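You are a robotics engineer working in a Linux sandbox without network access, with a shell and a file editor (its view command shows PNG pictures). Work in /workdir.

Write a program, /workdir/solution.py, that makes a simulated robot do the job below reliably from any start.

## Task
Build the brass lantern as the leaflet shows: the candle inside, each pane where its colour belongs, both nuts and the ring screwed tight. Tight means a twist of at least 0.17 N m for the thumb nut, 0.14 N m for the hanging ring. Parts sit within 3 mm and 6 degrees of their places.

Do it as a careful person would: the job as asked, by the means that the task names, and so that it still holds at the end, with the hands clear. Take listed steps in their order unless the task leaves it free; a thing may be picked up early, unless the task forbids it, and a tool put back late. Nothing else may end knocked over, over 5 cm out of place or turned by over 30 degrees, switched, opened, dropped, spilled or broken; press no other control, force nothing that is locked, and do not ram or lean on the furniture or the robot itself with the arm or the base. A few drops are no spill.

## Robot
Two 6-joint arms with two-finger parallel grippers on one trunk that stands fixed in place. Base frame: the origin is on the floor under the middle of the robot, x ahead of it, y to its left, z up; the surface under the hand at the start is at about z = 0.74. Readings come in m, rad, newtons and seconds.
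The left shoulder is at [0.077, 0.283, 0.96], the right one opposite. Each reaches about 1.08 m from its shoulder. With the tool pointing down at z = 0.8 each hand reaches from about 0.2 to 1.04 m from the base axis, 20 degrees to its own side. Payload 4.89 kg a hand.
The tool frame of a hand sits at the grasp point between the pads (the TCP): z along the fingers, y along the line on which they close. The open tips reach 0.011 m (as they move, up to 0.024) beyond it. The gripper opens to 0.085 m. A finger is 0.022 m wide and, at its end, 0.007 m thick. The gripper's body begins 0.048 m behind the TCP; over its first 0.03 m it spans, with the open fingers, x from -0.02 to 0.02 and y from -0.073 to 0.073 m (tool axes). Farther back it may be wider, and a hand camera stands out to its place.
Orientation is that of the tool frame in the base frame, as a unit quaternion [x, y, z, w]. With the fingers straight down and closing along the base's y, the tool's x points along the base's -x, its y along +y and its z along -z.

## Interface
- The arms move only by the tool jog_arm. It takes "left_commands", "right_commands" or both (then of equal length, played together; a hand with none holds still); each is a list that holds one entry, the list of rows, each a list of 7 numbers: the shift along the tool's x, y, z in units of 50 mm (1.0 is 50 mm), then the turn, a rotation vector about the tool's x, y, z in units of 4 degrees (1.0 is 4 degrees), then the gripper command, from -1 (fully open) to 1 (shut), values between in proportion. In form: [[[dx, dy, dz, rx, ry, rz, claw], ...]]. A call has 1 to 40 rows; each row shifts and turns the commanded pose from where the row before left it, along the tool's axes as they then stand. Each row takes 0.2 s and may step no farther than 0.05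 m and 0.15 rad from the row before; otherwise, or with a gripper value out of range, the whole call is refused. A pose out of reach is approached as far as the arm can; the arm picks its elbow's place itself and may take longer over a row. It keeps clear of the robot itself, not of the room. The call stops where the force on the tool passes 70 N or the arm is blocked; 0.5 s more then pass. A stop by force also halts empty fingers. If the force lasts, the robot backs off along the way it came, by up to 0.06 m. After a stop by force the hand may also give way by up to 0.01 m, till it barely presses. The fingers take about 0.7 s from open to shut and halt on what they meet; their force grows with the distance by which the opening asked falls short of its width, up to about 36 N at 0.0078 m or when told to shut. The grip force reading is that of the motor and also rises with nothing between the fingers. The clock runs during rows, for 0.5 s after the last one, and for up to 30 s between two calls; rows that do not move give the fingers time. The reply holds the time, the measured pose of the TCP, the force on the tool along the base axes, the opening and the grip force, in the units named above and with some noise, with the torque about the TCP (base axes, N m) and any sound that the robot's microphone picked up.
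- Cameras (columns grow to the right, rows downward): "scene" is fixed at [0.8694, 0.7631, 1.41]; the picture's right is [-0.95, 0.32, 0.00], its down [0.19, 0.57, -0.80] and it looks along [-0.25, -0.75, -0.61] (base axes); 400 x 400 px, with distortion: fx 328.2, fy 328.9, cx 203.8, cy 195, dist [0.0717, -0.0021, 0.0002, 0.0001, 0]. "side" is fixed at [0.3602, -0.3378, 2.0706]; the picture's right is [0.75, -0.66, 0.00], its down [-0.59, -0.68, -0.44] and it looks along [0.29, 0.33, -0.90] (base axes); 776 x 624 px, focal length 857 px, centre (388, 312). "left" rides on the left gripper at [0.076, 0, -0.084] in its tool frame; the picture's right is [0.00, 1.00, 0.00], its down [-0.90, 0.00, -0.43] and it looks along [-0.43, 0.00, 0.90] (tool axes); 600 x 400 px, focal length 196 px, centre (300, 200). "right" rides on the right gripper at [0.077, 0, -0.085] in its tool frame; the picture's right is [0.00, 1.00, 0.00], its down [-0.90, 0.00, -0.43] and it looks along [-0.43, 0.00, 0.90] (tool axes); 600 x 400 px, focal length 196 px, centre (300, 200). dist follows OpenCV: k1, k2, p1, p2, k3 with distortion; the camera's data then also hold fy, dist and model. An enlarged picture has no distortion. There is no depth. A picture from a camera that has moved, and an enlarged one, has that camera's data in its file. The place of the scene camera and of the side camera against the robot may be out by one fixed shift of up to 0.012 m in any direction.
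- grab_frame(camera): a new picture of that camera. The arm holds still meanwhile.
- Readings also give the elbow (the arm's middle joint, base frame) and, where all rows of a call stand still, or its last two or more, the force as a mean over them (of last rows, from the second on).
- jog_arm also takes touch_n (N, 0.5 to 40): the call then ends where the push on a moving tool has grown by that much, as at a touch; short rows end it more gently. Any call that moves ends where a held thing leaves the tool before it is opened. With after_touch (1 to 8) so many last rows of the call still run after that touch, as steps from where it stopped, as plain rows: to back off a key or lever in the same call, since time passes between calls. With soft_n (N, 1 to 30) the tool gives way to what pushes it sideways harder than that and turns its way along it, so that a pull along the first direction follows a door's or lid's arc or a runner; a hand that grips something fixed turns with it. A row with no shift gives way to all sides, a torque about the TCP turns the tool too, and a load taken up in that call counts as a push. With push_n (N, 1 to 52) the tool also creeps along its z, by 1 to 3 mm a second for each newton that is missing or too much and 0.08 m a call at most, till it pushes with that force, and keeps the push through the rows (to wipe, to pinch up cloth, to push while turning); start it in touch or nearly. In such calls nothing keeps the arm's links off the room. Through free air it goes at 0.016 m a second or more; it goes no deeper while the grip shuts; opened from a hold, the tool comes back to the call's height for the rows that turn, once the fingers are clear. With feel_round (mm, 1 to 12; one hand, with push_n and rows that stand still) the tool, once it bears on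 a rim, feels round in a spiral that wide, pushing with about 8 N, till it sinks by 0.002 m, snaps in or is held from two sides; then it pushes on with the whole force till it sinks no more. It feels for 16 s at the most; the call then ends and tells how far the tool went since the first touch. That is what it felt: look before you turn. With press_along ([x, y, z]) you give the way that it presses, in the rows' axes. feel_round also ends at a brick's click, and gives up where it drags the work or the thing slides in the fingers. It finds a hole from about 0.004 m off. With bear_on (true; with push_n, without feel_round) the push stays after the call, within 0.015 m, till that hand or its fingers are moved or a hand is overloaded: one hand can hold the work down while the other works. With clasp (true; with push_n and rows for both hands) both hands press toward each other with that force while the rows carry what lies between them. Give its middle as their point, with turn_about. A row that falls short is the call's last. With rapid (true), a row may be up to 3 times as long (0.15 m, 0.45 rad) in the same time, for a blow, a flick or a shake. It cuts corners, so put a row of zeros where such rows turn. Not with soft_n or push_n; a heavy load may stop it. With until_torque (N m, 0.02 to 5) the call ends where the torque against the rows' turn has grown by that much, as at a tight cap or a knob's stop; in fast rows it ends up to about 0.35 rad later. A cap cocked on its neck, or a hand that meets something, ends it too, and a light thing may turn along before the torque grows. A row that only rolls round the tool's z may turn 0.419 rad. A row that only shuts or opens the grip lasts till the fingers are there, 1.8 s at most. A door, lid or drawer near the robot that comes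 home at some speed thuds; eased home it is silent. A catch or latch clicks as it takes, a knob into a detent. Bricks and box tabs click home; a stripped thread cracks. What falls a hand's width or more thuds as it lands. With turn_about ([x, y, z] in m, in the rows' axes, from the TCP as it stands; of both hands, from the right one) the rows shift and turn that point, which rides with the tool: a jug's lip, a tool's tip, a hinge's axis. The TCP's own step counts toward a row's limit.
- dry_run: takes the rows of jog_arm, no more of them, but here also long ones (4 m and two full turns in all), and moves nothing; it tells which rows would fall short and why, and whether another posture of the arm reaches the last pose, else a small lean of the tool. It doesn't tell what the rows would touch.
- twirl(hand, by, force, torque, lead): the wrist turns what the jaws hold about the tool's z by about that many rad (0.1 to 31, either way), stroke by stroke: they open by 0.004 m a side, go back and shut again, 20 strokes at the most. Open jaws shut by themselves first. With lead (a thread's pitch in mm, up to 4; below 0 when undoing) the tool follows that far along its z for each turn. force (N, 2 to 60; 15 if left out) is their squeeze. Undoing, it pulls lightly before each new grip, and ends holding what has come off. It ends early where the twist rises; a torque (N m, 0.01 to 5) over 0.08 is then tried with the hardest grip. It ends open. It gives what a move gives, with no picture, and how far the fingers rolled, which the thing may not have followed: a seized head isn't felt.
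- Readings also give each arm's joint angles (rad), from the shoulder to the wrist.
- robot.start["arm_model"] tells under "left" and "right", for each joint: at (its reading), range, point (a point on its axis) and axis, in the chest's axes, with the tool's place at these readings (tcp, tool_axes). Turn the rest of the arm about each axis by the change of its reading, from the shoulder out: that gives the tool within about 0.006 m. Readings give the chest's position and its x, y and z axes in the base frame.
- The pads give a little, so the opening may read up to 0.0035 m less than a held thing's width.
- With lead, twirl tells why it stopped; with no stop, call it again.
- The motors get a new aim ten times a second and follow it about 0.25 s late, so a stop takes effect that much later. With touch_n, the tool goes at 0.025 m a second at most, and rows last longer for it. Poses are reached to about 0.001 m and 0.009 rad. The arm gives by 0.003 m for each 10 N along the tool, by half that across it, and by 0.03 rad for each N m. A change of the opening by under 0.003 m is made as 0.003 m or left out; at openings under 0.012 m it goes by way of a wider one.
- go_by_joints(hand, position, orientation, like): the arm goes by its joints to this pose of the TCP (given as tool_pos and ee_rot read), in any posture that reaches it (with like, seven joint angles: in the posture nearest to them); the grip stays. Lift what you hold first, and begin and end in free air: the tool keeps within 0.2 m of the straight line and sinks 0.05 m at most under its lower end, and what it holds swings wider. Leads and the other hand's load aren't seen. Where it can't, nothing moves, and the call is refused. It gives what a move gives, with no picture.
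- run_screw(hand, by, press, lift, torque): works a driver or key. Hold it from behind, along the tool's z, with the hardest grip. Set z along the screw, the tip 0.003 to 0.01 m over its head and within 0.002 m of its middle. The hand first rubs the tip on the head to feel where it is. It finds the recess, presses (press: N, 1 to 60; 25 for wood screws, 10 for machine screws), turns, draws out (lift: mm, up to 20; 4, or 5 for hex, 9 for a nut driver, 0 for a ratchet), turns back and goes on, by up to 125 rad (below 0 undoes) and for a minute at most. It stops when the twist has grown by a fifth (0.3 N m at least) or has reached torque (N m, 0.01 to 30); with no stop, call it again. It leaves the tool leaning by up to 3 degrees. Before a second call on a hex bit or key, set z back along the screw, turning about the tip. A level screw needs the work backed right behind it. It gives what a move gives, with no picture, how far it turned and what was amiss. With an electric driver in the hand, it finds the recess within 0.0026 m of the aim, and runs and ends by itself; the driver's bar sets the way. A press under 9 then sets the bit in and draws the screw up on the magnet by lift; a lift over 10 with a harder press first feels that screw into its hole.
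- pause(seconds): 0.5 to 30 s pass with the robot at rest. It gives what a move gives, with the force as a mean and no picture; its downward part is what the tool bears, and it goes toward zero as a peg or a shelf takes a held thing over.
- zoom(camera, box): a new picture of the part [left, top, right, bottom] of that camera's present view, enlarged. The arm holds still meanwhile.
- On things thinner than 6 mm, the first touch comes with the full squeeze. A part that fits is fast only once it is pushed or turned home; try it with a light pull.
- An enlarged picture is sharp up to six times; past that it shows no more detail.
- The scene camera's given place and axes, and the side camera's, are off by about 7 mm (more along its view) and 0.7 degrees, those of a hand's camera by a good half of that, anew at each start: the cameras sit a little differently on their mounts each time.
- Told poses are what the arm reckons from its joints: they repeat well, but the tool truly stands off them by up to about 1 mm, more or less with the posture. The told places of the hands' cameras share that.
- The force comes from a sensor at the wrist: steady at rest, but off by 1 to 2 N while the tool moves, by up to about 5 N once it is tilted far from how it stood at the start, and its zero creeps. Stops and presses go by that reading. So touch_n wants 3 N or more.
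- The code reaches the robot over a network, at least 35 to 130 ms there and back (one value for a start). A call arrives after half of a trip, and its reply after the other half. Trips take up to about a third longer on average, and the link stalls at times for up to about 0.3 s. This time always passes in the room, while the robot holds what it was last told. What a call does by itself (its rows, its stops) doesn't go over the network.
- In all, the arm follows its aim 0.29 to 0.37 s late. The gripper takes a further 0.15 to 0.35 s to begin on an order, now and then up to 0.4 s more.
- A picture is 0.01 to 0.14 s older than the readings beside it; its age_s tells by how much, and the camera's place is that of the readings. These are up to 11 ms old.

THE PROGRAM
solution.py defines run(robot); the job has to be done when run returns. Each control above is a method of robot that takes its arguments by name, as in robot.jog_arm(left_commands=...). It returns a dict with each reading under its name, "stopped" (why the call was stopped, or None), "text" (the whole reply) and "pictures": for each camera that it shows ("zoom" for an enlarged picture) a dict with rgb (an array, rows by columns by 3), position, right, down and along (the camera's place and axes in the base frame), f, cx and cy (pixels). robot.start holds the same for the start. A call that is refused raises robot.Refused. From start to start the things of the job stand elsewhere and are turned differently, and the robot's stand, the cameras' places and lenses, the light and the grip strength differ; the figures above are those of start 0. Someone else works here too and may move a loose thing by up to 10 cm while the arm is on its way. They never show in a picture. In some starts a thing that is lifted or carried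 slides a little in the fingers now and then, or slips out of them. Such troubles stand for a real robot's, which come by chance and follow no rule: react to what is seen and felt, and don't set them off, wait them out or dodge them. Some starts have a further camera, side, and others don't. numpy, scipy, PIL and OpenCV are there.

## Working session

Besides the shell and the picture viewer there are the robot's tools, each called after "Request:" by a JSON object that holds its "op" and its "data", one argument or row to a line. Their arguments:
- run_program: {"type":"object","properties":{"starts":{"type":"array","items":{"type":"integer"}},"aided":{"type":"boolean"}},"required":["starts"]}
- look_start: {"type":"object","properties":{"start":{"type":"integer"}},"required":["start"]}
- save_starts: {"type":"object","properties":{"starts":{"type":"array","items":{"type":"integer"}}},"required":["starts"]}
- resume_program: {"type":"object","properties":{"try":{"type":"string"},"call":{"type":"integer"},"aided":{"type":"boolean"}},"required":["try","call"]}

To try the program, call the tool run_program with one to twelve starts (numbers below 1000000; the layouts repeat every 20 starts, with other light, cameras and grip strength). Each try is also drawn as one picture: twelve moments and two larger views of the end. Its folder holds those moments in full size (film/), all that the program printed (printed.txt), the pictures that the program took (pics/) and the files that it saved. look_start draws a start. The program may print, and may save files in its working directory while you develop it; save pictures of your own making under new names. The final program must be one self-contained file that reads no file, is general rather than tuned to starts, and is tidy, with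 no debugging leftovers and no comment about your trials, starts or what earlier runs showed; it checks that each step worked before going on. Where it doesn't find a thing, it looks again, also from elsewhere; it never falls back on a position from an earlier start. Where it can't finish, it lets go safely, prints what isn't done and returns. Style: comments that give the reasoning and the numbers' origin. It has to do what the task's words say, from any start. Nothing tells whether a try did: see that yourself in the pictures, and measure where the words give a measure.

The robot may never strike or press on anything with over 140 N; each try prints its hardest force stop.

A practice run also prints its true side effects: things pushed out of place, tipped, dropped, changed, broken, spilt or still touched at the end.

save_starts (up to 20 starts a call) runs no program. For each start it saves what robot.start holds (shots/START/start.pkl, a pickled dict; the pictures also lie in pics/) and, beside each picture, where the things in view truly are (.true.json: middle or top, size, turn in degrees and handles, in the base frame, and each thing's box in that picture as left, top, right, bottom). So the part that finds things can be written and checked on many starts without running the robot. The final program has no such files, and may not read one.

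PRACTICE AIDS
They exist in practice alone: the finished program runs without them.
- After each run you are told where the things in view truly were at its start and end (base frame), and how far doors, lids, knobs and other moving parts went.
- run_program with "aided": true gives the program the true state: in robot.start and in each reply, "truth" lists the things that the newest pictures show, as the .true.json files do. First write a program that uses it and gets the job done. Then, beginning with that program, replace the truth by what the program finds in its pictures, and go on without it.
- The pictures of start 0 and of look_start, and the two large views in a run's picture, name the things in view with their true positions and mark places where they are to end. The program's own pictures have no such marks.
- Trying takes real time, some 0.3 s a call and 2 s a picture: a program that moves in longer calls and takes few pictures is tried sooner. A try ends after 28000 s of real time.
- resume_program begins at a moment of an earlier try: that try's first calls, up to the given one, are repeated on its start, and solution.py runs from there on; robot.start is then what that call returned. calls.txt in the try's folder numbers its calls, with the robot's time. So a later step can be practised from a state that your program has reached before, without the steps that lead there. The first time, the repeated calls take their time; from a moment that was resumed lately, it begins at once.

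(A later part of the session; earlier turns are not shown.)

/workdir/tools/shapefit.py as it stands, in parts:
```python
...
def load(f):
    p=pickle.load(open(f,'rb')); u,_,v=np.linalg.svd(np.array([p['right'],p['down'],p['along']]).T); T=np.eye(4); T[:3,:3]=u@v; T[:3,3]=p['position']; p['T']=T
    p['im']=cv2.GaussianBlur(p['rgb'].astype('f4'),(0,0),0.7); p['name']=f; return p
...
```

View /workdir/v/a.png

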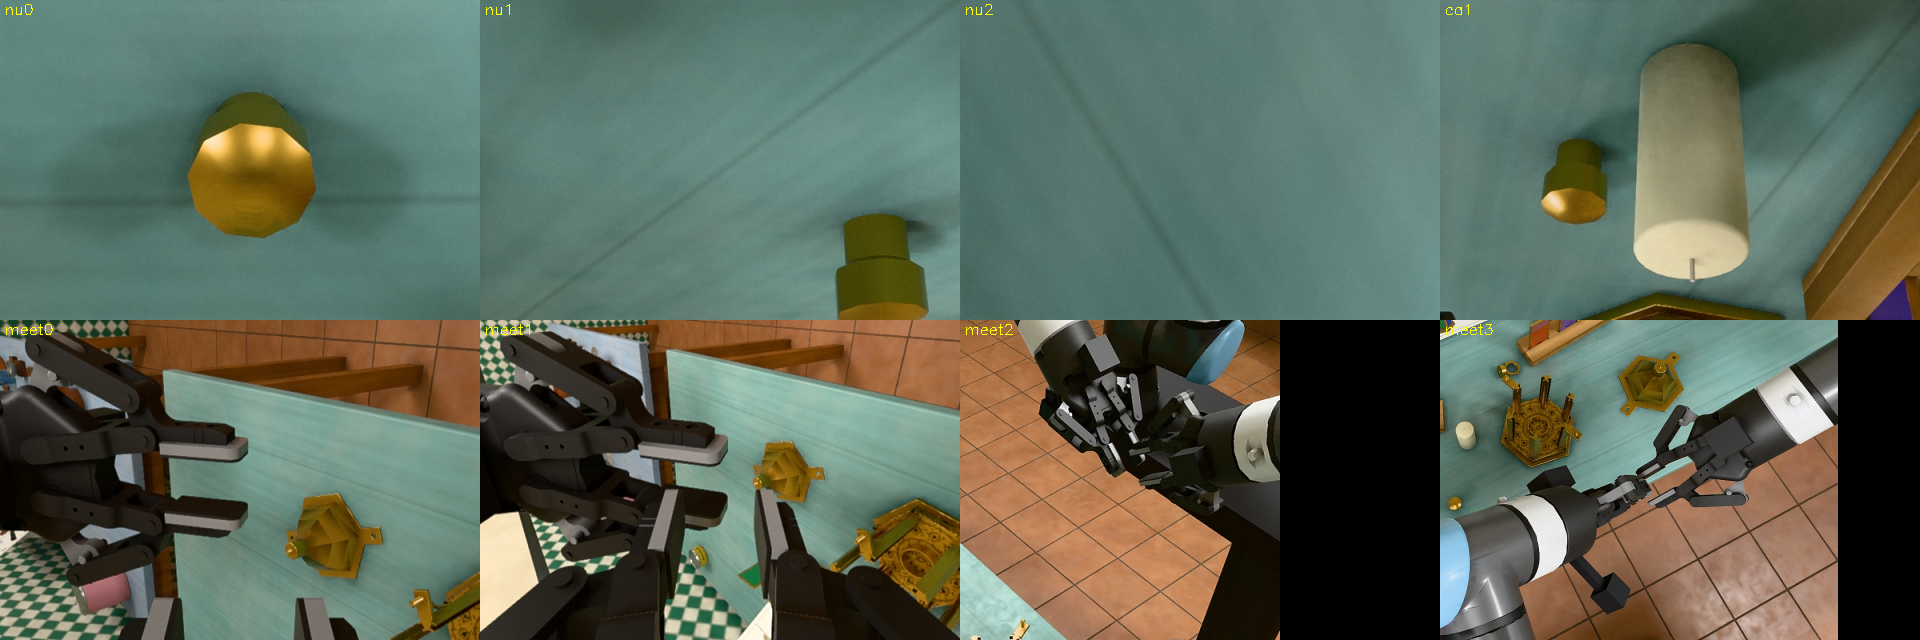

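```bash
cd /workdir; ls -la . src tools runs; cat src/a_geom.py
```

```text
.:
total 44
drwxr-xr-x  9 agent agent 4096 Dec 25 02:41 .
drwxr-xr-x 22 root  root  4096 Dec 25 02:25 ..
drwxr-xr-x  2 agent agent 4096 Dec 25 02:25 pics
drwxr-xr-x  8 agent agent 4096 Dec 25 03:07 runs
drwxr-xr-x 22 agent agent 4096 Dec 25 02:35 shots
-rw-r--r--  1 agent agent 6174 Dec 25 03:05 solution.py
drwxr-xr-x  2 agent agent 4096 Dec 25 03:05 src
drwxr-xr-x  3 agent agent 4096 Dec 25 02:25 start0
drwxr-xr-x  2 agent agent 4096 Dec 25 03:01 tools
drwxr-xr-x  2 agent agent 4096 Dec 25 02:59 v

runs:
total 32
drwxr-xr-x 8 agent agent 4096 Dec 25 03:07 .
drwxr-xr-x 9 agent agent 4096 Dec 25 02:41 ..
drwxr-xr-x 4 agent agent 4096 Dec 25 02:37 002_start18
drwxr-xr-x 4 agent agent 4096 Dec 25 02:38 003_start18
drwxr-xr-x 4 agent agent 4096 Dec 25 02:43 004_start10
drwxr-xr-x 4 agent agent 4096 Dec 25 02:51 005_start18
drwxr-xr-x 4 agent agent 4096 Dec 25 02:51 005_start6
drwxr-xr-x 4 agent agent 4096 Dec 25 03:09 006_start8

src:
total 36
drwxr-xr-x 2 agent agent 4096 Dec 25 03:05 .
drwxr-xr-x 9 agent agent 4096 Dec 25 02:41 ..
-rw-r--r-- 1 agent agent 5811 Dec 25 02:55 a_geom.py
-rw-r--r-- 1 agent agent 1238 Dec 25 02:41 x1.py
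-rw-r--r-- 1 agent agent 1841 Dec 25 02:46 x2.py
-rw-r--r-- 1 agent agent 2050 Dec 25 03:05 x3.py
-rw-r--r-- 1 agent agent 4124 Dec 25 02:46 x_base.py

tools:
total 52
drwxr-xr-x 2 agent agent 4096 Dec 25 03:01 .
drwxr-xr-x 9 agent agent 4096 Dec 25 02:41 ..
-rw-r--r-- 1 agent agent 2036 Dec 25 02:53 ba.py
-rw-r--r-- 1 agent agent  809 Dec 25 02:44 m.py
-rw-r--r-- 1 agent agent  599 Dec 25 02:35 mont.py
-rw-r--r-- 1 agent agent 1216 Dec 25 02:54 rect.py
-rw-r--r-- 1 agent agent 4730 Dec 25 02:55 shapefit.py
-rw-r--r-- 1 agent agent 2803 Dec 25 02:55 shapes_p.py
-rw-r--r-- 1 agent agent  690 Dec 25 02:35 summ.py
-rw-r--r-- 1 agent agent 1156 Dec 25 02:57 t1.py
-rw-r--r-- 1 agent agent 1220 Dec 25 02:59 t2.py
-rw-r--r-- 1 agent agent 2245 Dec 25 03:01 t3.py
import numpy as np
import cv2
from scipy.spatial.transform import Rotation

MM = 0.001
UP = np.array([0.0, 0.0, 1.0])


# ---------------------------------------------------------------- poses (4 x 4 matrices)

def pose(p=(0, 0, 0), rotvec=(0, 0, 0)):
    T = np.eye(4)
    T[:3, :3] = cv2.Rodrigues(np.asarray(rotvec, float))[0]
    T[:3, 3] = p
    return T


def flat(x, y, z, yaw=0.0):
    """An upright pose."""
    return pose((x, y, z), (0, 0, yaw))


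def inv(T):
    out = np.eye(4)
    out[:3, :3] = T[:3, :3].T
    out[:3, 3] = -T[:3, :3].T @ T[:3, 3]
    return out


def apply(T, points):
    return np.asarray(points, float) @ T[:3, :3].T + T[:3, 3]


def shifted(T, by):
    """The pose moved along the base axes."""
    return pose(by) @ T


def rotvec(T):
    return Rotation.from_matrix(T[:3, :3]).as_rotvec()


def yaw_of(T):
    return np.arctan2(T[1, 0], T[0, 0])


def wrap(angle, period=2 * np.pi):
    return (angle + period / 2) % period - period / 2


def norm(v):
    return float(np.linalg.norm(v))


def unit(v):
    return v / np.maximum(np.linalg.norm(v, axis=-1, keepdims=True), 1e-12)


# ---------------------------------------------------------------- shapes

class Solid:
    """A convex body between two outlines of equally many corners (given in mm)."""

    def __init__(self, lower, upper, smooth=False, drawn=True):
        n = len(lower)
        self.corners = np.vstack([lower, upper]).astype(float) * MM
        nxt = np.roll(np.arange(n), -1)
        faces = [[i, j, j + n, i + n] for i, j in enumerate(nxt)]
        faces += [list(range(n)), list(range(n, 2 * n))]
        middle = self.corners.mean(0)
        normals = []
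        for face in faces:
            v = self.corners[face] - self.corners[face].mean(0)
            normal = unit(np.cross(v, np.roll(v, -1, 0)).sum(0))
            normals.append(normal * np.sign(normal @ (self.corners[face[0]] - middle)))
        self.normals = np.array(normals)
        self.offsets = np.array([self.corners[f].mean(0) @ m for f, m in zip(faces, normals)])
        # An edge: its two corners, its two faces, and whether it shows only as an outline.
        self.edges = []
        for i, j in enumerate(nxt if drawn else ()):
            self.edges += [(i, j, i, n, 0), (i + n, j + n, i, n + 1, 0), (j, j + n, i, j, smooth)]

    def crossed(self, eye, rays, reach, shrink):
        """Which of the rays from the eye enter the body before `reach` times their length."""
        along = rays @ self.normals.T
        gap = self.offsets - shrink - self.normals @ eye
        t = gap / np.where(np.abs(along) < 1e-12, 1e-12, along)
        enter = np.where(along < 0, t, 0).max(1)
        leave = np.where(along >= 0, t, reach).min(1)
        return enter < np.minimum(leave, reach)


def polygon(radius, n, phase=0.0):
    a = phase + np.arange(n) * 2 * np.pi / n
    return radius * np.c_[np.cos(a), np.sin(a)]


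def prism(outline, z0, z1, top=None, **kw):
    top = outline if top is None else top
    return Solid(np.c_[outline, np.full(len(outline), z0)], np.c_[top, np.full(len(top), z1)], **kw)


def cylinder(radius, z0, z1, at=(0, 0), n=24, top_radius=None):
    return prism(polygon(radius, n) + at, z0, z1, polygon(top_radius or radius, n) + at, smooth=True)


def rectangle(x0, x1, y0, y1):
    return np.array([[x0, y0], [x1, y0], [x1, y1], [x0, y1]], float)


def turned(outline, degrees):
    c, s = np.cos(np.radians(degrees)), np.sin(np.radians(degrees))
    return np.asarray(outline, float) @ np.array([[c, s], [-s, c]])


class Shape:
    """Solids, and closed lines on their faces (holes, borders) as (corners in mm, face normal)."""

    def __init__(self, solids, lines=()):
        self.solids = solids
        rows = [(*s.corners[a], *s.corners[b], *s.normals[f], *s.normals[g], smooth)
                for s in solids for a, b, f, g, smooth in s.edges]
        for corners, normal in lines:
            c = np.asarray(corners, float) * MM
            rows += [(*a, *b, *normal, *normal, 0) for a, b in zip(c, np.roll(c, -1, 0))]
        rows = np.array(rows, float).reshape(-1, 13)
        self.start, self.end, self.face_a, self.face_b = np.split(rows[:, :12], 4, axis=1)
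        self.smooth = rows[:, 12] > 0
        self.corners = np.vstack([s.corners for s in solids])
        self.middle = (self.corners.min(0) + self.corners.max(0)) / 2

    def crossed(self, eye, points, reach=1.0, shrink=0.15 * MM):
        out = np.zeros(len(points), bool)
        for solid in self.solids:
            out |= solid.crossed(eye, points - eye, reach, shrink)
        return out

    def samples(self, eye, spacing):
        """Points on the edges seen from the eye: edge number, share of its length, the way
        across the edge (outward on an outline), and whether the background lies there."""
        to_eye = eye - self.start
        front_a = (self.face_a * to_eye).sum(1) > 0
        front_b = (self.face_b * to_eye).sum(1) > 0
        outline = front_a != front_b
        length = np.linalg.norm(self.end - self.start, axis=1) * (outline | (front_a & ~self.smooth))
        marks = np.arange(spacing / 2, length.sum(), spacing)
        ends = np.cumsum(length)
        edge = np.searchsorted(ends, marks)
        share = 1 - (ends[edge] - marks) / length[edge]
        points = self.point(edge, share)
        across = unit(np.cross((self.end - self.start)[edge], points - eye))
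        across *= np.where((across * (self.face_a + self.face_b)[edge]).sum(1) < 0, -1, 1)[:, None]
        seen = ~self.crossed(eye, points)
        outer = outline[edge] & ~self.crossed(eye, points + 0.6 * MM * across, 10.0, 0.0)
        return edge[seen], share[seen], across[seen], outer[seen]

    def point(self, edge, share):
        return self.start[edge] + share[:, None] * (self.end - self.start)[edge]
```

```bash
cd /workdir; cat tools/shapes_p.py tools/shapefit.py; cat tools/t3.py; cat src/x_base.py; cat src/x3.py
```

```text
import sys; sys.path.insert(0,'/workdir/src')
from a_geom import *
FR=dict(foot=67.5,foot_z=6,plinth=62.5,deck=22,top=132,n0=45.6,n1=54.3,fl=1.6,t0=20.2,t1=24.6,b0=61.5,b1=88,bw=7,bz=4,stud=80.5,sr=3,sz=148,cup=21,cupi=18.5,cupz=30,btop=132)
def frame(g):
    hexa=lambda a:polygon(a/np.cos(np.pi/6),6)
    S=[prism(hexa(g['foot']),0,g['foot_z']),prism(hexa(g['plinth']),g['foot_z'],g['deck']),cylinder(g['cup'],g['deck'],g['cupz'])]
    mirror=lambda o:o*[1,-1]
    n0,n1,t0,t1,fl=[g[k] for k in('n0','n1','t0','t1','fl')]
    half=turned([[n1,-t1],[n0,-t1]],30)
    core=np.vstack([[n1/np.cos(np.pi/6),0],half,mirror(half)[::-1]])
    lips=[turned(rectangle(a,a+fl,-t1,-t0),30) for a in (n0,n1-fl)]
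    for k in range(6):
        for o in [core]+lips+[mirror(l) for l in lips]: S.append(prism(turned(o,60*k),g['deck'],g['top']))
    for k in (0,180):
        S.append(prism(turned(rectangle(g['b0'],g['b1'],-g['bw'],g['bw']),k),g['btop']-g['bz'],g['btop']))
        at=turned([g['stud'],0],k)
        S+= [cylinder(g['sr'],g['btop'],g['sz']-0.8,at,12),cylinder(g['sr'],g['sz']-0.8,g['sz'],at,12,g['sr']-0.8)]
    return Shape(S,[(np.c_[polygon(g['cupi'],24),np.full(24,g['cupz'])],UP)])
RO=dict(brim=59,th=2,ear=91,ew=9,hole=80.5,hr=3.7,d0=54,d1=50,z1=18,d2=34,z2=38,d3=12,z3=54,kr=11,kz=74,sr=2.5,sz=82,e0=60)
def roof(g):
    hx=lambda r:polygon(r,6)
    S=[prism(hx(g['brim']/np.cos(np.pi/6)),0,g['th'])]
    S+=[prism(turned(rectangle(g['e0'],g['ear'],-g['ew'],g['ew']),k),0,g['th']) for k in (0,180)]
    lv=[(g['d0'],g['th']),(g['d1'],g['z1']),(g['d2'],g['z2']),(g['d3'],g['z3'])]
    S+=[prism(hx(a),za,zb,hx(b)) for (a,za),(b,zb) in zip(lv,lv[1:])]
    S+=[cylinder(g['kr'],g['z3']-2,g['kz']),cylinder(g['sr'],g['kz'],g['sz'],n=12)]
    return Shape(S,[(np.c_[polygon(g['hr'],16)+[s*g['hole'],0],np.full(16,g['th'])],UP) for s in (1,-1)])
CA=dict(r=17,h=66)
def candle(g): return Shape([cylinder(g['r'],0,g['h'],n=32)])
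NU=dict(neck=9,nz=14,head=12.5,hz=27,top=30,tr=5)
def nut(g): return Shape([cylinder(g['neck'],0,g['nz']),prism(polygon(g['head'],10),g['nz'],g['hz']),prism(polygon(g['head'],10),g['hz'],g['top'],polygon(g['tr'],10),drawn=False)])
RI=dict(r=13,h=11,cz=28.5,ro=19.5,ri=14.5,th=2.5,hole=3)
def ring(g):
    S=[cylinder(g['r'],0,g['h'])]
    o,i=polygon(g['ro'],12),polygon(g['ri'],12)
    for k in range(12):
        q=np.array([o[k-1],o[k],i[k],i[k-1]])
        S.append(Solid(*[np.c_[q[:,0],np.full(4,y),q[:,1]+g['cz']] for y in(-g['th'],g['th'])]))
    return Shape(S,[(np.c_[polygon(g['hole'],16),np.zeros(16)],-UP)])
PA=dict(w=24,t=2,h=108,b=3)
def pane(g):
    r=rectangle(-g['w']+g['b'],g['w']-g['b'],g['b'],g['h']-g['b'])
    return Shape([prism(rectangle(-g['w'],g['w'],-g['t'],g['t']),0,g['h'])],[(np.c_[r[:,0],np.full(4,s*g['t']),r[:,1]],(0,s,0)) for s in(1,-1)])
from shapes_p import *
import pickle,glob
from scipy.optimize import least_squares
from scipy.ndimage import gaussian_filter1d
np.set_printoptions(precision=3, suppress=True, linewidth=200)
def load(f):
    p=pickle.load(open(f,'rb')); u,_,v=np.linalg.svd(np.array([p['right'],p['down'],p['along']]).T); T=np.eye(4); T[:3,:3]=u@v; T[:3,3]=p['position']; p['T']=T
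    p['im']=cv2.GaussianBlur(p['rgb'].astype('f4'),(0,0),0.7); p['name']=f; return p
def proj(p,P): return P[:,:2]/P[:,2:]*p['f']+[p['cx']-.5,p['cy']-.5]
def measure(p,shape,M,D,spacing):
    eye=inv(M)[:3,3]; e,s,ac,outer=shape.samples(eye,spacing)
    P=shape.point(e,s); Pc=apply(M,P); uv=proj(p,Pc); t=unit(proj(p,apply(M,P+1e-4*unit((shape.end-shape.start)[e])))-uv); n=t[:,::-1]*[1,-1]
    n*=np.sign(((proj(p,apply(M,P+1e-4*ac))-uv)*n).sum(1))[:,None]
    H,W=p['im'].shape[:2]; ok=(uv>D+3).all(1)&(uv<[W-D-4,H-D-4]).all(1)&(Pc[:,2]>0.02)
    e,s,outer,uv,n,t=[a[ok] for a in(e,s,outer,uv,n,t)]
    if not len(e): return None
    d=np.arange(-D-1,D+1.01,0.5)
    prof=0
    for k in(-1.5,0,1.5):
        q=(uv[:,None]+d[None,:,None]*n[:,None]+k*t[:,None]).astype('f4'); prof=prof+cv2.remap(p['im'],q[...,0],q[...,1],cv2.INTER_CUBIC)/3
    g=prof[:,2:]-prof[:,:-2]; d=d[1:-1]
    mag=np.linalg.norm(g,axis=2)
    blue=prof[...,2]/(prof.sum(2)+20); gb=blue[:,2:]-blue[:,:-2]
    sc=np.where(outer[:,None],np.maximum(gb,0)*400+0.0*mag,mag) if D>3 else mag
    sc=sc*np.exp(-.5*(d/(0.7*D))**2)
    k=np.clip(sc.argmax(1),1,len(d)-2); i=np.arange(len(k)); a,b,c=mag[i,k-1],mag[i,k],mag[i,k+1]
    off=d[k]+0.5*np.clip((a-c)/np.minimum(2*(a-2*b+c),-1e-6),-1,1)
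    dark=prof.max(2).min(1)<22
    good=(sc.max(1)>4)&~(dark&outer)
    return dict(e=e[good],s=s[good],n=n[good],uv=(uv+off[:,None]*n)[good],outer=outer[good],all=uv,allouter=outer)
def shapefit(build,g,free,sets,Ds=(10,6,4,3,2,2),spacing=1.5e-3,dof='xya',freecam=True,inner=0.5,out='v/a.png',show=None):
    """sets: list of (pics, T0, cam6)"""
    g=dict(g); nd=len(dof)
    def unpack(x):
        gg=dict(g); 
        for k,v in zip(free,x): gg[k]=v
        i=len(free); o=[]
        for pics,T0,c0 in sets:
            d=dict(zip(dof,x[i:i+nd]*1e-3)); i+=nd
            T=pose([d.get(k,0) for k in 'xyz'])@T0.copy(); T[:3,:3]=pose(rotvec=[10*d.get(k,0) for k in 'rpa'])[:3,:3]@T[:3,:3]
            T=T@pose(rotvec=[0,0,10*d.get('s',0)])
            c=np.array(c0,float)
            if freecam: c=c+x[i:i+6]*1e-3; i+=6
            o.append((T,pose(c[:3],c[3:]),c))
        return gg,o
    x=np.r_[[g[k] for k in free],np.zeros(len(sets)*(nd+6*freecam))].astype(float)
    for D in Ds:
        gg,o=unpack(x); sh=build(gg)
        ms=[[measure(p,sh,inv(p['T']@C)@T,D,spacing) for p in pics] for (pics,_,_),(T,C,_) in zip(sets,o)]
        cache={}
        def res(x):
            gg,o=unpack(x); key=tuple(x[:len(free)])
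            if key not in cache: cache[key]=build(gg)
            sh=cache[key]; r=[]
            for (pics,_,_),(T,C,_),mm in zip(sets,o,ms):
                for p,m in zip(pics,mm):
                    if m is None: continue
                    r.append(((proj(p,apply(inv(p['T']@C)@T,sh.point(m['e'],m['s'])))-m['uv'])*m['n']).sum(1))
            return np.concatenate(r)
        w0=np.concatenate([np.where(m['outer'],1,inner) for mm in ms for m in mm if m])
        r=res(x); J=np.array([(res(x+1e-3*np.eye(len(x))[i])-r)/1e-3 for i in range(len(x))]).T
        dx=np.zeros(len(x))
        for it in range(12):
            rr=r+J@dx; w=w0/(1+(rr/(0.25*D))**2)**2
            dx=-np.linalg.solve(J.T@(J*w[:,None])+np.eye(len(x))*0.3,J.T@(w*r))
        x=x+dx; rr=r+J@dx
    gg,o=unpack(x); print('n',len(rr),'med abs',np.median(abs(rr)),'outer',np.median(abs(rr[w0==1])))
    print({k:round(float(gg[k]),2) for k in free})
    for T,C,c in o: print('  T',T[:3,3]*1000,'rv',np.degrees(rotvec(T)),'cam',c[:3]*1000,np.degrees(c[3:]))
    sh=build(gg); ims=[]
    for (pics,_,_),(T,C,_) in zip(sets,o):
        for p in pics:
            if show and not any(p['name'].endswith(k+'.pkl') for k in show): continue
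            m=measure(p,sh,inv(p['T']@C)@T,2,spacing); im=cv2.resize(cv2.convertScaleAbs(p['rgb'][...,::-1],alpha=1.3),None,fx=1.5,fy=1.5,interpolation=cv2.INTER_CUBIC)
            if m:
                for u,ou in zip(m['all'],m['allouter']): cv2.circle(im,tuple(np.round(((u+.5)*1.5-.5)*16).astype(int)),12,(255,0,255) if ou else (255,255,0),-1,cv2.LINE_AA,4)
            ims.append(im)
    ims=ims[:4]
    while len(ims)<4: ims.append(ims[0]*0)
    cv2.imwrite(out,np.vstack([np.hstack(ims[:2]),np.hstack(ims[2:])]))
    return gg,o
def L(pat): return [load(f) for f in sorted(glob.glob('runs/'+pat+'.pkl'))]
def c6(t,r): return np.r_[np.array(t)*1e-3,np.radians(r)]
from shapefit import *
cal=pickle.load(open('v/cal.pkl','rb')); cl18,cl6,cr18,cr6=[c for T,c in cal[:4]]
r=np.radians
K=dict(freecam=False,Ds=(16,12,8,6,4,3,2,2),spacing=0.7e-3)
NU.update(head=12.6,hz=26.5)
def nut(g): return Shape([cylinder(g['neck'],0,g['nz']),prism(polygon(g['head'],10),g['nz'],g['hz']),prism(polygon(g['head']-.5,10),g['hz'],g['top'],polygon(g['tr'],10),drawn=False)])
print('nut'); shapefit(nut,NU,['neck','nz','head','hz'],[(L('005_start6/nu*'),flat(.5,.028,.741,r(-107+18)),cl6)],dof='xya',out='v/nu.png',**K)
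RI=dict(r=13,h=9.5,cz=29,R=15,rt=3,ry=3,hole=3.5)
def ring(g):
    S=[cylinder(g['r'],0,g['h'])]
    c=polygon(1,6)
    sec=lambda a:np.c_[(g['R']+g['rt']*c[:,0])*np.cos(a),g['ry']*c[:,1],g['cz']+(g['R']+g['rt']*c[:,0])*np.sin(a)]
    for k in range(12): S.append(Solid(sec(k*np.pi/6),sec((k+1)*np.pi/6)))
    return Shape(S,[(np.c_[polygon(g['hole'],16),np.zeros(16)],-UP)])
def lying(x,y,yaw):
    T=flat(x,y,.748,r(yaw))@pose(rotvec=[r(106),0,0])@pose([0,0,-.024]); return T
g,o=shapefit(ring,RI,list(RI),[(L('005_start18/ri*'),lying(.642,-.016,125),cl18),(L('005_start6/ri*'),lying(.524,-.142,-99),cl6)],dof='xyzarp',out='v/ri.png',inner=0.1,**K)
for T,C,c in o: print(np.degrees(np.arccos(T[2,2])),T[:3,0])
# colour statistics
import json
rows=[]
for s in range(20):
    d=pickle.load(open(f'shots/{s}/start.pkl','rb'))
    for k in('left','right'):
        im=cv2.blur(d['pictures'][k]['rgb'].astype('f4'),(3,3)); p=d['pictures'][k]
        th=json.load(open(f'shots/{s}/pics/000_{k}.true.json'))['things']; fr=[t for t in th if t['name']=='lantern frame']
        m=np.ones(im.shape[:2],bool); m[232:]=0
        for t in th: b=t.get('box',[0,0,0,0]); m[max(b[1]-3,0):b[3]+3,max(b[0]-3,0):b[2]+3]=0
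        v,u=np.mgrid[:400,:600]; ray=p['right']*((u[...,None]-300)/196)+p['down']*((v[...,None]-200)/196)+p['along']; P=p['position']+ray*((.74-p['position'][2])/ray[...,2:])
        if not fr: continue
        c=fr[0]['centre']; m&=(abs(P[...,0]-c[0]-.02)<.11)&(abs(P[...,1]-c[1])<.45)
        q=im[m]; lr=np.log(q[:,0]/q[:,1]); lb=np.log(q[:,2]/q[:,1])
        print(s,k[0],'lum',np.percentile(q[:,1],[1,50,99]).round(),'r',np.percentile(lr,[1,50,99]).round(2),'b',np.percentile(lb,[1,50,99]).round(2))
import numpy as np, cv2, pickle, time, json
from scipy.spatial.transform import Rotation as Rot
np.set_printoptions(precision=4, suppress=True, linewidth=200)
def Rz(a): return Rot.from_euler('z',a).as_matrix()
DOWN=np.diag([-1.,1,-1])
def down(yaw,tilt=0.): return Rz(yaw)@DOWN@Rot.from_euler('y',tilt).as_matrix()
class Arm:
    def __init__(s,robot,side):
        s.robot=robot; s.side=side; s.take(robot.start); s.claw=float(np.clip(1-2*s.w/0.085,-1,1)) if s.ff<5 else 1.; s.cp=s.p; s.cR=s.R
    def take(s,r):
        s.r=r
        k=s.side
        if k+'_tool_pos' in r:
            s.p=np.array(r[k+'_tool_pos']); s.R=Rot.from_quat(r[k+'_ee_rot']).as_matrix()
            s.F=np.array(r[k+'_contact_force']); s.T=np.array(r[k+'_torque']); s.w=r[k+'_gripper_width']; s.ff=r[k+'_finger_force']; s.q=np.array(r[k+'_joint angles'])
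        return r
    def jog(s,rows,**kw):
        t=time.time()
        r=s.take(s.robot.jog_arm(**{s.side+'_commands':[[list(map(float,x)) for x in rows]]},**kw))
        s.show('jog',r,time.time()-t)
        if r['stopped'] or 'short' in r['text'] or kw.get('push_n') or kw.get('soft_n'): s.cp=s.p; s.cR=s.R
        else:
            for x in rows:
                s.cp=s.cp+s.cR@np.array(x[:3])*0.05; s.cR=s.cR@Rot.from_rotvec(np.radians(np.array(x[3:6])*4)).as_matrix()
        return r
    def show(s,tag,r,dt=0):
        yaw=np.degrees(np.arctan2(-s.R[1,0],-s.R[0,0])); tilt=np.degrees(np.arccos(np.clip(-s.R[2,2],-1,1)))
        print(f"{tag} {s.side[0]} t={r.get('time')} p={s.p} yaw={yaw:.2f} tilt={tilt:.2f} F={s.F} T={s.T} w={s.w} ff={s.ff} q7={s.q[-1]} stop={r['stopped']} rt={dt:.1f}")
        for l in r['text'].split('\n'):
            if not l.startswith(('time:','left_','right_','chest','left joints allow','right joints allow')): print('      >>',l)
    def rows(s,p,R,step=0.045,turn=0.14,p0=None,R0=None):
        p0=s.cp if p0 is None else p0; R0=s.cR if R0 is None else R0
        p=np.array(p,float)
        rv=Rot.from_matrix(R0.T@R).as_rotvec()
        n=int(max(1,np.ceil(np.linalg.norm(p-p0)/step),np.ceil(np.linalg.norm(rv)/turn)))
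        out=[]
        for i in range(n):
            Ri=R0@Rot.from_rotvec(rv*i/n).as_matrix()
            out.append([*(Ri.T@(p-p0)/n/0.05),*(np.degrees(rv/n)/4),s.claw])
        return out
    def go(s,p,R=None,step=0.045,turn=0.14,still=2,**kw):
        R=s.cR if R is None else R
        rows=s.rows(p,R,step,turn)+[[0,0,0,0,0,0,s.claw]]*still
        for i in range(0,len(rows),40):
            r=s.jog(rows[i:i+40],**kw)
            if r['stopped']: break
        print('   err mm',(s.p-p)*1000,'deg',np.degrees(Rot.from_matrix(R.T@s.R).as_rotvec()))
        return r
    def grip(s,width,n=1):
        s.claw=float(np.clip(1-2*width/0.085,-1,1))
        return s.jog([[0,0,0,0,0,0,s.claw]]*n)
    def cam(s):
        return s.p+s.R@np.array([0.076,0,-0.084]), s.R@np.array([[0,1,0],[-.903,0,-.43],[-.43,0,.903]]).T
    def look(s,pt,size,name=None):
        c,Rc=s.cam(); v=Rc.T@(np.array(pt)-c); u=196*v[:2]/v[2]+[300,200]
        h=max(196*size/2/v[2],33.4); w=h*1.5
        h=min(h,200);w=min(w,300)
        u=np.clip(u,[w,h],[600-w,400-h])
        t=time.time()
        r=s.robot.zoom(camera=s.side,box=[int(round(x)) for x in (u[0]-w,u[1]-h,u[0]+w,u[1]+h)])
        p=r['pictures']['zoom']; print('zoom',name,p['f'],p['rgb'].shape,'rt',round(time.time()-t,1))
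        save(p,name,s)
        return p
def save(p,name,arm=None):
    if name:
        q=dict(p)
        if arm: q['tool_p']=arm.p; q['tool_R']=arm.R; q['width']=arm.w; q['q']=arm.q
        pickle.dump(q,open(name+'.pkl','wb')); cv2.imwrite(name+'.png',p['rgb'][...,::-1])
def zoom_fixed(robot,cam,pt,size,name):
    c=robot.start['pictures'][cam]; Rc=np.array([c['right'],c['down'],c['along']]); v=Rc@(np.array(pt)-c['position'])
    u=c['f']*v[:2]/v[2]+[c['cx'],c['cy']]; h=c['f']*size/2/v[2]; H,W=c['rgb'].shape[:2]; w=h*W/H
    u=np.clip(u,[w,h],[W-w,H-h])
    r=robot.zoom(camera=cam,box=[int(round(x)) for x in (u[0]-w,u[1]-h,u[0]+w,u[1]+h)]); save(r['pictures']['zoom'],name)
def things(r,name): return [t for t in r['truth'] if t['name']==name]
def run(robot):
    L=Arm(robot,'left'); R=Arm(robot,'right')
    def dry(A,p,Rm):
        rv=Rot.from_matrix(A.cR.T@Rm).as_rotvec()
        r=robot.dry_run(**{A.side+'_commands':[[[*map(float,A.cR.T@(np.array(p)-A.cp)/0.05),*map(float,np.degrees(rv)/4),A.claw]]]})
        print('dry',p,r['text'][:300])
    for z,rs in((0.925,(0.885,0.893,0.897,0.90,0.91)),(1.0,(0.865,0.872,0.878))):
        for rr in rs: dry(L,[0.06+rr*np.cos(-.4),0.42+rr*np.sin(-.4),z],DOWN)
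    def cam(A):
        p=robot.grab_frame(camera=A.side)['pictures'][A.side]
        a=np.arcsin(0.43); M=np.array([[0,1,0],[-np.cos(a),0,-np.sin(a)],[-np.sin(a),0,np.cos(a)]]).T
        Rt=np.array([p['right'],p['down'],p['along']]).T@M.T
        tp=p['position']-Rt@np.array([0.0767,0,-0.0852 if A.side=='left' else -0.0859])
        print('   CAM',tp*1000,np.degrees(Rot.from_matrix(Rt@np.diag([-1,1,-1])).as_euler('ZYX')),'cmd',A.cp*1000)
    # small steps
    L.go([0.62,0.55,0.9],DOWN); cam(L)
    for d in([.0003,0,0],[.0003,0,0],[0,.0003,0],[0,-.0005,0],[-.001,0,0],[0,0,-.02],[0,0,-.05]):
        L.go(L.cp+d,still=1); cam(L)
    # touch the table
    L.grip(0.0)
    L.go([0.62,0.55,0.775]); cam(L)
    L.go([0.62,0.55,0.755],step=0.002,still=0,touch_n=4); cam(L)
    L.jog([[0,0,0,0,0,0,1]]*3); cam(L)
    L.jog([[0,0,0.04,0,0,0,1]]+[[0,0,0,0,0,0,1]]*3); cam(L)
    L.jog([[0,0,0,0,0,0,1]]*3); cam(L)
    L.jog([[0,0,0.04,0,0,0,1]]+[[0,0,0,0,0,0,1]]*3); cam(L)
    L.jog([[0,0,-0.4,0,0,0,1]]+[[0,0,0,0,0,0,1]]*3); cam(L)
    L.go([0.62,0.55,1.05]); L.grip(0.03)
    # meeting of the hands
    H=np.array([0.52,0,1.08]); th=np.radians(53)
    Rx=lambda a:Rot.from_euler('x',a).as_matrix()
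    RA=Rx(th)@down(np.pi/2); RB=Rx(-th)@down(0)
    R.grip(0.026)
    R.go([0.52,-0.2,1.08],down(np.pi/2)); R.go(H-RA[:,2]*0.02,RA)
    L.go([0.52,0.25,1.12],down(0)); L.go(H-RB[:,2]*0.14,RB)
    L.look(H,0.15,'meet0')
    L.go(H-RB[:,2]*0.045,RB,step=0.02)
    L.look(H,0.15,'meet1'); zoom_fixed(robot,'scene',H,0.4,'meet2'); zoom_fixed(robot,'side',H,0.4,'meet3')
    print(L.q,R.q)
```

View /workdir/start0/pics/000_scene.png

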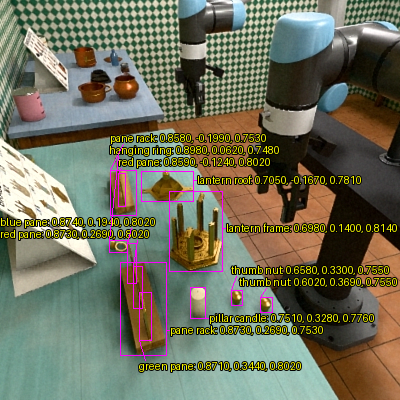

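```bash
cd /workdir; cat tools/summ.py; python3 - <<'E'
import json,glob
d=json.load(open('shots/0/pics/000_scene.true.json'))
print(json.dumps(d)[:3500])
E
ls runs/*/ | head -120; ls v
```

```text
import pickle, json, glob, numpy as np
for s in range(20):
    d=pickle.load(open(f'shots/{s}/start.pkl','rb'))
    th={}
    for f in glob.glob(f'shots/{s}/pics/*.true.json'):
        for t in json.load(open(f))['things']:
            th[(t['name'],tuple(t['centre']))]=t
    print('=====',s, list(d['pictures']), d['left_tool_pos'], d['right_tool_pos'], d['chest position'], 'scene', d['pictures']['scene']['position'], d['pictures']['scene']['f'], d['pictures']['scene']['rgb'].shape, 'side', d['pictures']['side']['position'] if 'side' in d['pictures'] else None)
    for k,t in sorted(th.items()):
        print('  ',t['name'],t['centre'],t['size'],t['yaw'],t['tilt'],t['foot_top_z'])
{"time_s": 0.0, "things": [{"name": "lantern frame", "centre": [0.698, 0.14, 0.814], "size": [0.176, 0.135, 0.148], "yaw": 59.0, "tilt": 0, "foot_top_z": [0.74, 0.888], "box": [169, 191, 222, 271]}, {"name": "green pane", "centre": [0.871, 0.344, 0.802], "size": [0.048, 0.004, 0.108], "yaw": -89.0, "tilt": 0, "foot_top_z": [0.748, 0.856], "box": [139, 292, 151, 340]}, {"name": "red pane", "centre": [0.873, 0.269, 0.802], "size": [0.048, 0.004, 0.108], "yaw": -89.0, "tilt": 0, "foot_top_z": [0.748, 0.856], "box": [133, 266, 142, 308]}, {"name": "blue pane", "centre": [0.874, 0.194, 0.802], "size": [0.048, 0.004, 0.108], "yaw": -89.0, "tilt": 0, "foot_top_z": [0.748, 0.856], "box": [127, 243, 136, 283]}, {"name": "red pane", "centre": [0.859, -0.124, 0.802], "size": [0.048, 0.004, 0.108], "yaw": -91.0, "tilt": 0, "foot_top_z": [0.748, 0.856], "box": [118, 173, 125, 206]}, {"name": "blue pane", "centre":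 [0.858, -0.199, 0.802], "size": [0.048, 0.004, 0.108], "yaw": -91.0, "tilt": 0, "foot_top_z": [0.748, 0.856]}, {"name": "green pane", "centre": [0.856, -0.274, 0.802], "size": [0.048, 0.004, 0.108], "yaw": -91.0, "tilt": 0, "foot_top_z": [0.748, 0.856]}, {"name": "pillar candle", "centre": [0.751, 0.328, 0.776], "size": [0.034, 0.034, 0.072], "yaw": 124.0, "tilt": 0, "foot_top_z": [0.74, 0.812], "box": [190, 287, 205, 318]}, {"name": "lantern roof", "centre": [0.705, -0.167, 0.781], "size": [0.182, 0.118, 0.082], "yaw": 165.0, "tilt": 0, "foot_top_z": [0.74, 0.822], "handles": [[0.705, -0.167, 0.804]], "box": [141, 171, 193, 201]}, {"name": "thumb nut", "centre": [0.602, 0.369, 0.755], "size": [0.025, 0.025, 0.03], "yaw": -162.0, "tilt": 0, "foot_top_z": [0.74, 0.77], "box": [260, 297, 272, 312]}, {"name": "thumb nut", "centre": [0.658, 0.33, 0.755], "size": [0.025, 0.025, 0.03], "yaw": -31.0, "tilt": 0, "foot_top_z": [0.74, 0.77], "box": [231, 290, 242, 305]}, {"name": "hanging ring", "centre": [0.898, 0.062, 0.748], "size": [0.039, 0.026, 0.048], "yaw": -114.0, "tilt": 106, "foot_top_z": [0.729, 0.767], "box": [109, 240, 127, 252]}, {"name": "pane rack", "centre": [0.858, -0.199, 0.753], "size": [0.22, 0.06, 0.026], "yaw": -91.0, "tilt": 0, "foot_top_z": [0.74, 0.766], "box": [110, 170, 136, 215]}, {"name": "pane rack", "centre": [0.873, 0.269, 0.753], "size": [0.22, 0.06, 0.026], "yaw": -89.0, "tilt": 0, "foot_top_z": [0.74, 0.766], "box": [120, 262, 166, 355]}]}
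runs/002_start18/:
calls.txt
film
film.png
pics
printed.txt
solution.py

runs/003_start18/:
calls.txt
film
film.png
frame.png
leaf_0.png
leaf_1.png
leaf_2.png
leaf_3.png
leaf_4.png
leaf_5.png
leaf_6.png
leaf_7.png
leaf_all.png
nut.png
pics
printed.txt
rack.png
ring.png
roof.png
solution.py

runs/004_start10/:
calls.txt
f0.pkl
f0.png
f0_full.pkl
f0_full.png
f0z.pkl
f0z.png
f1.pkl
f1.png
f1_full.pkl
f1_full.png
f1z.pkl
f1z.png
f2.pkl
f2.png
f2_full.pkl
f2_full.png
f2z.pkl
f2z.png
f3.pkl
f3.png
f3_full.pkl
f3_full.png
f3z.pkl
f3z.png
f4.pkl
f4.png
f4_full.pkl
f4_full.png
f4z.pkl
f4z.png
f5.pkl
f5.png
f5_full.pkl
f5_full.png
f5z.pkl
f5z.png
f6.pkl
f6.png
f6_full.pkl
f6_full.png
f6z.pkl
f6z.png
f7.pkl
f7.png
f7_full.pkl
f7_full.png
f7z.pkl
f7z.png
film
film.png
g0.pkl
g0.png
g1.pkl
g1.png
g2.pkl
g2.png
g3.pkl
g3.png
pics
printed.txt
solution.py
w0.0.pkl
w0.0.png
w0.02.pkl
w0.02.png
w0.034.pkl
w0.034.png
w0.06.pkl
w0.06.png

runs/005_start18/:
ca0.pkl
ca0.png
ca1.pkl
ca1.png
calls.txt
film
film.png
fr0.pkl
fr0.png
fr0_0.pkl
fr0_0.png
fr0_1.pkl
fr0_1.png
fr0_2.pkl
fr0_2.png
fr0_3.pkl
fr0_3.png
a.png
b.png
ca.png
cal.pkl
m_scene.png
m_side.png
nu.png
pa.png
ri.png
roof.png
```

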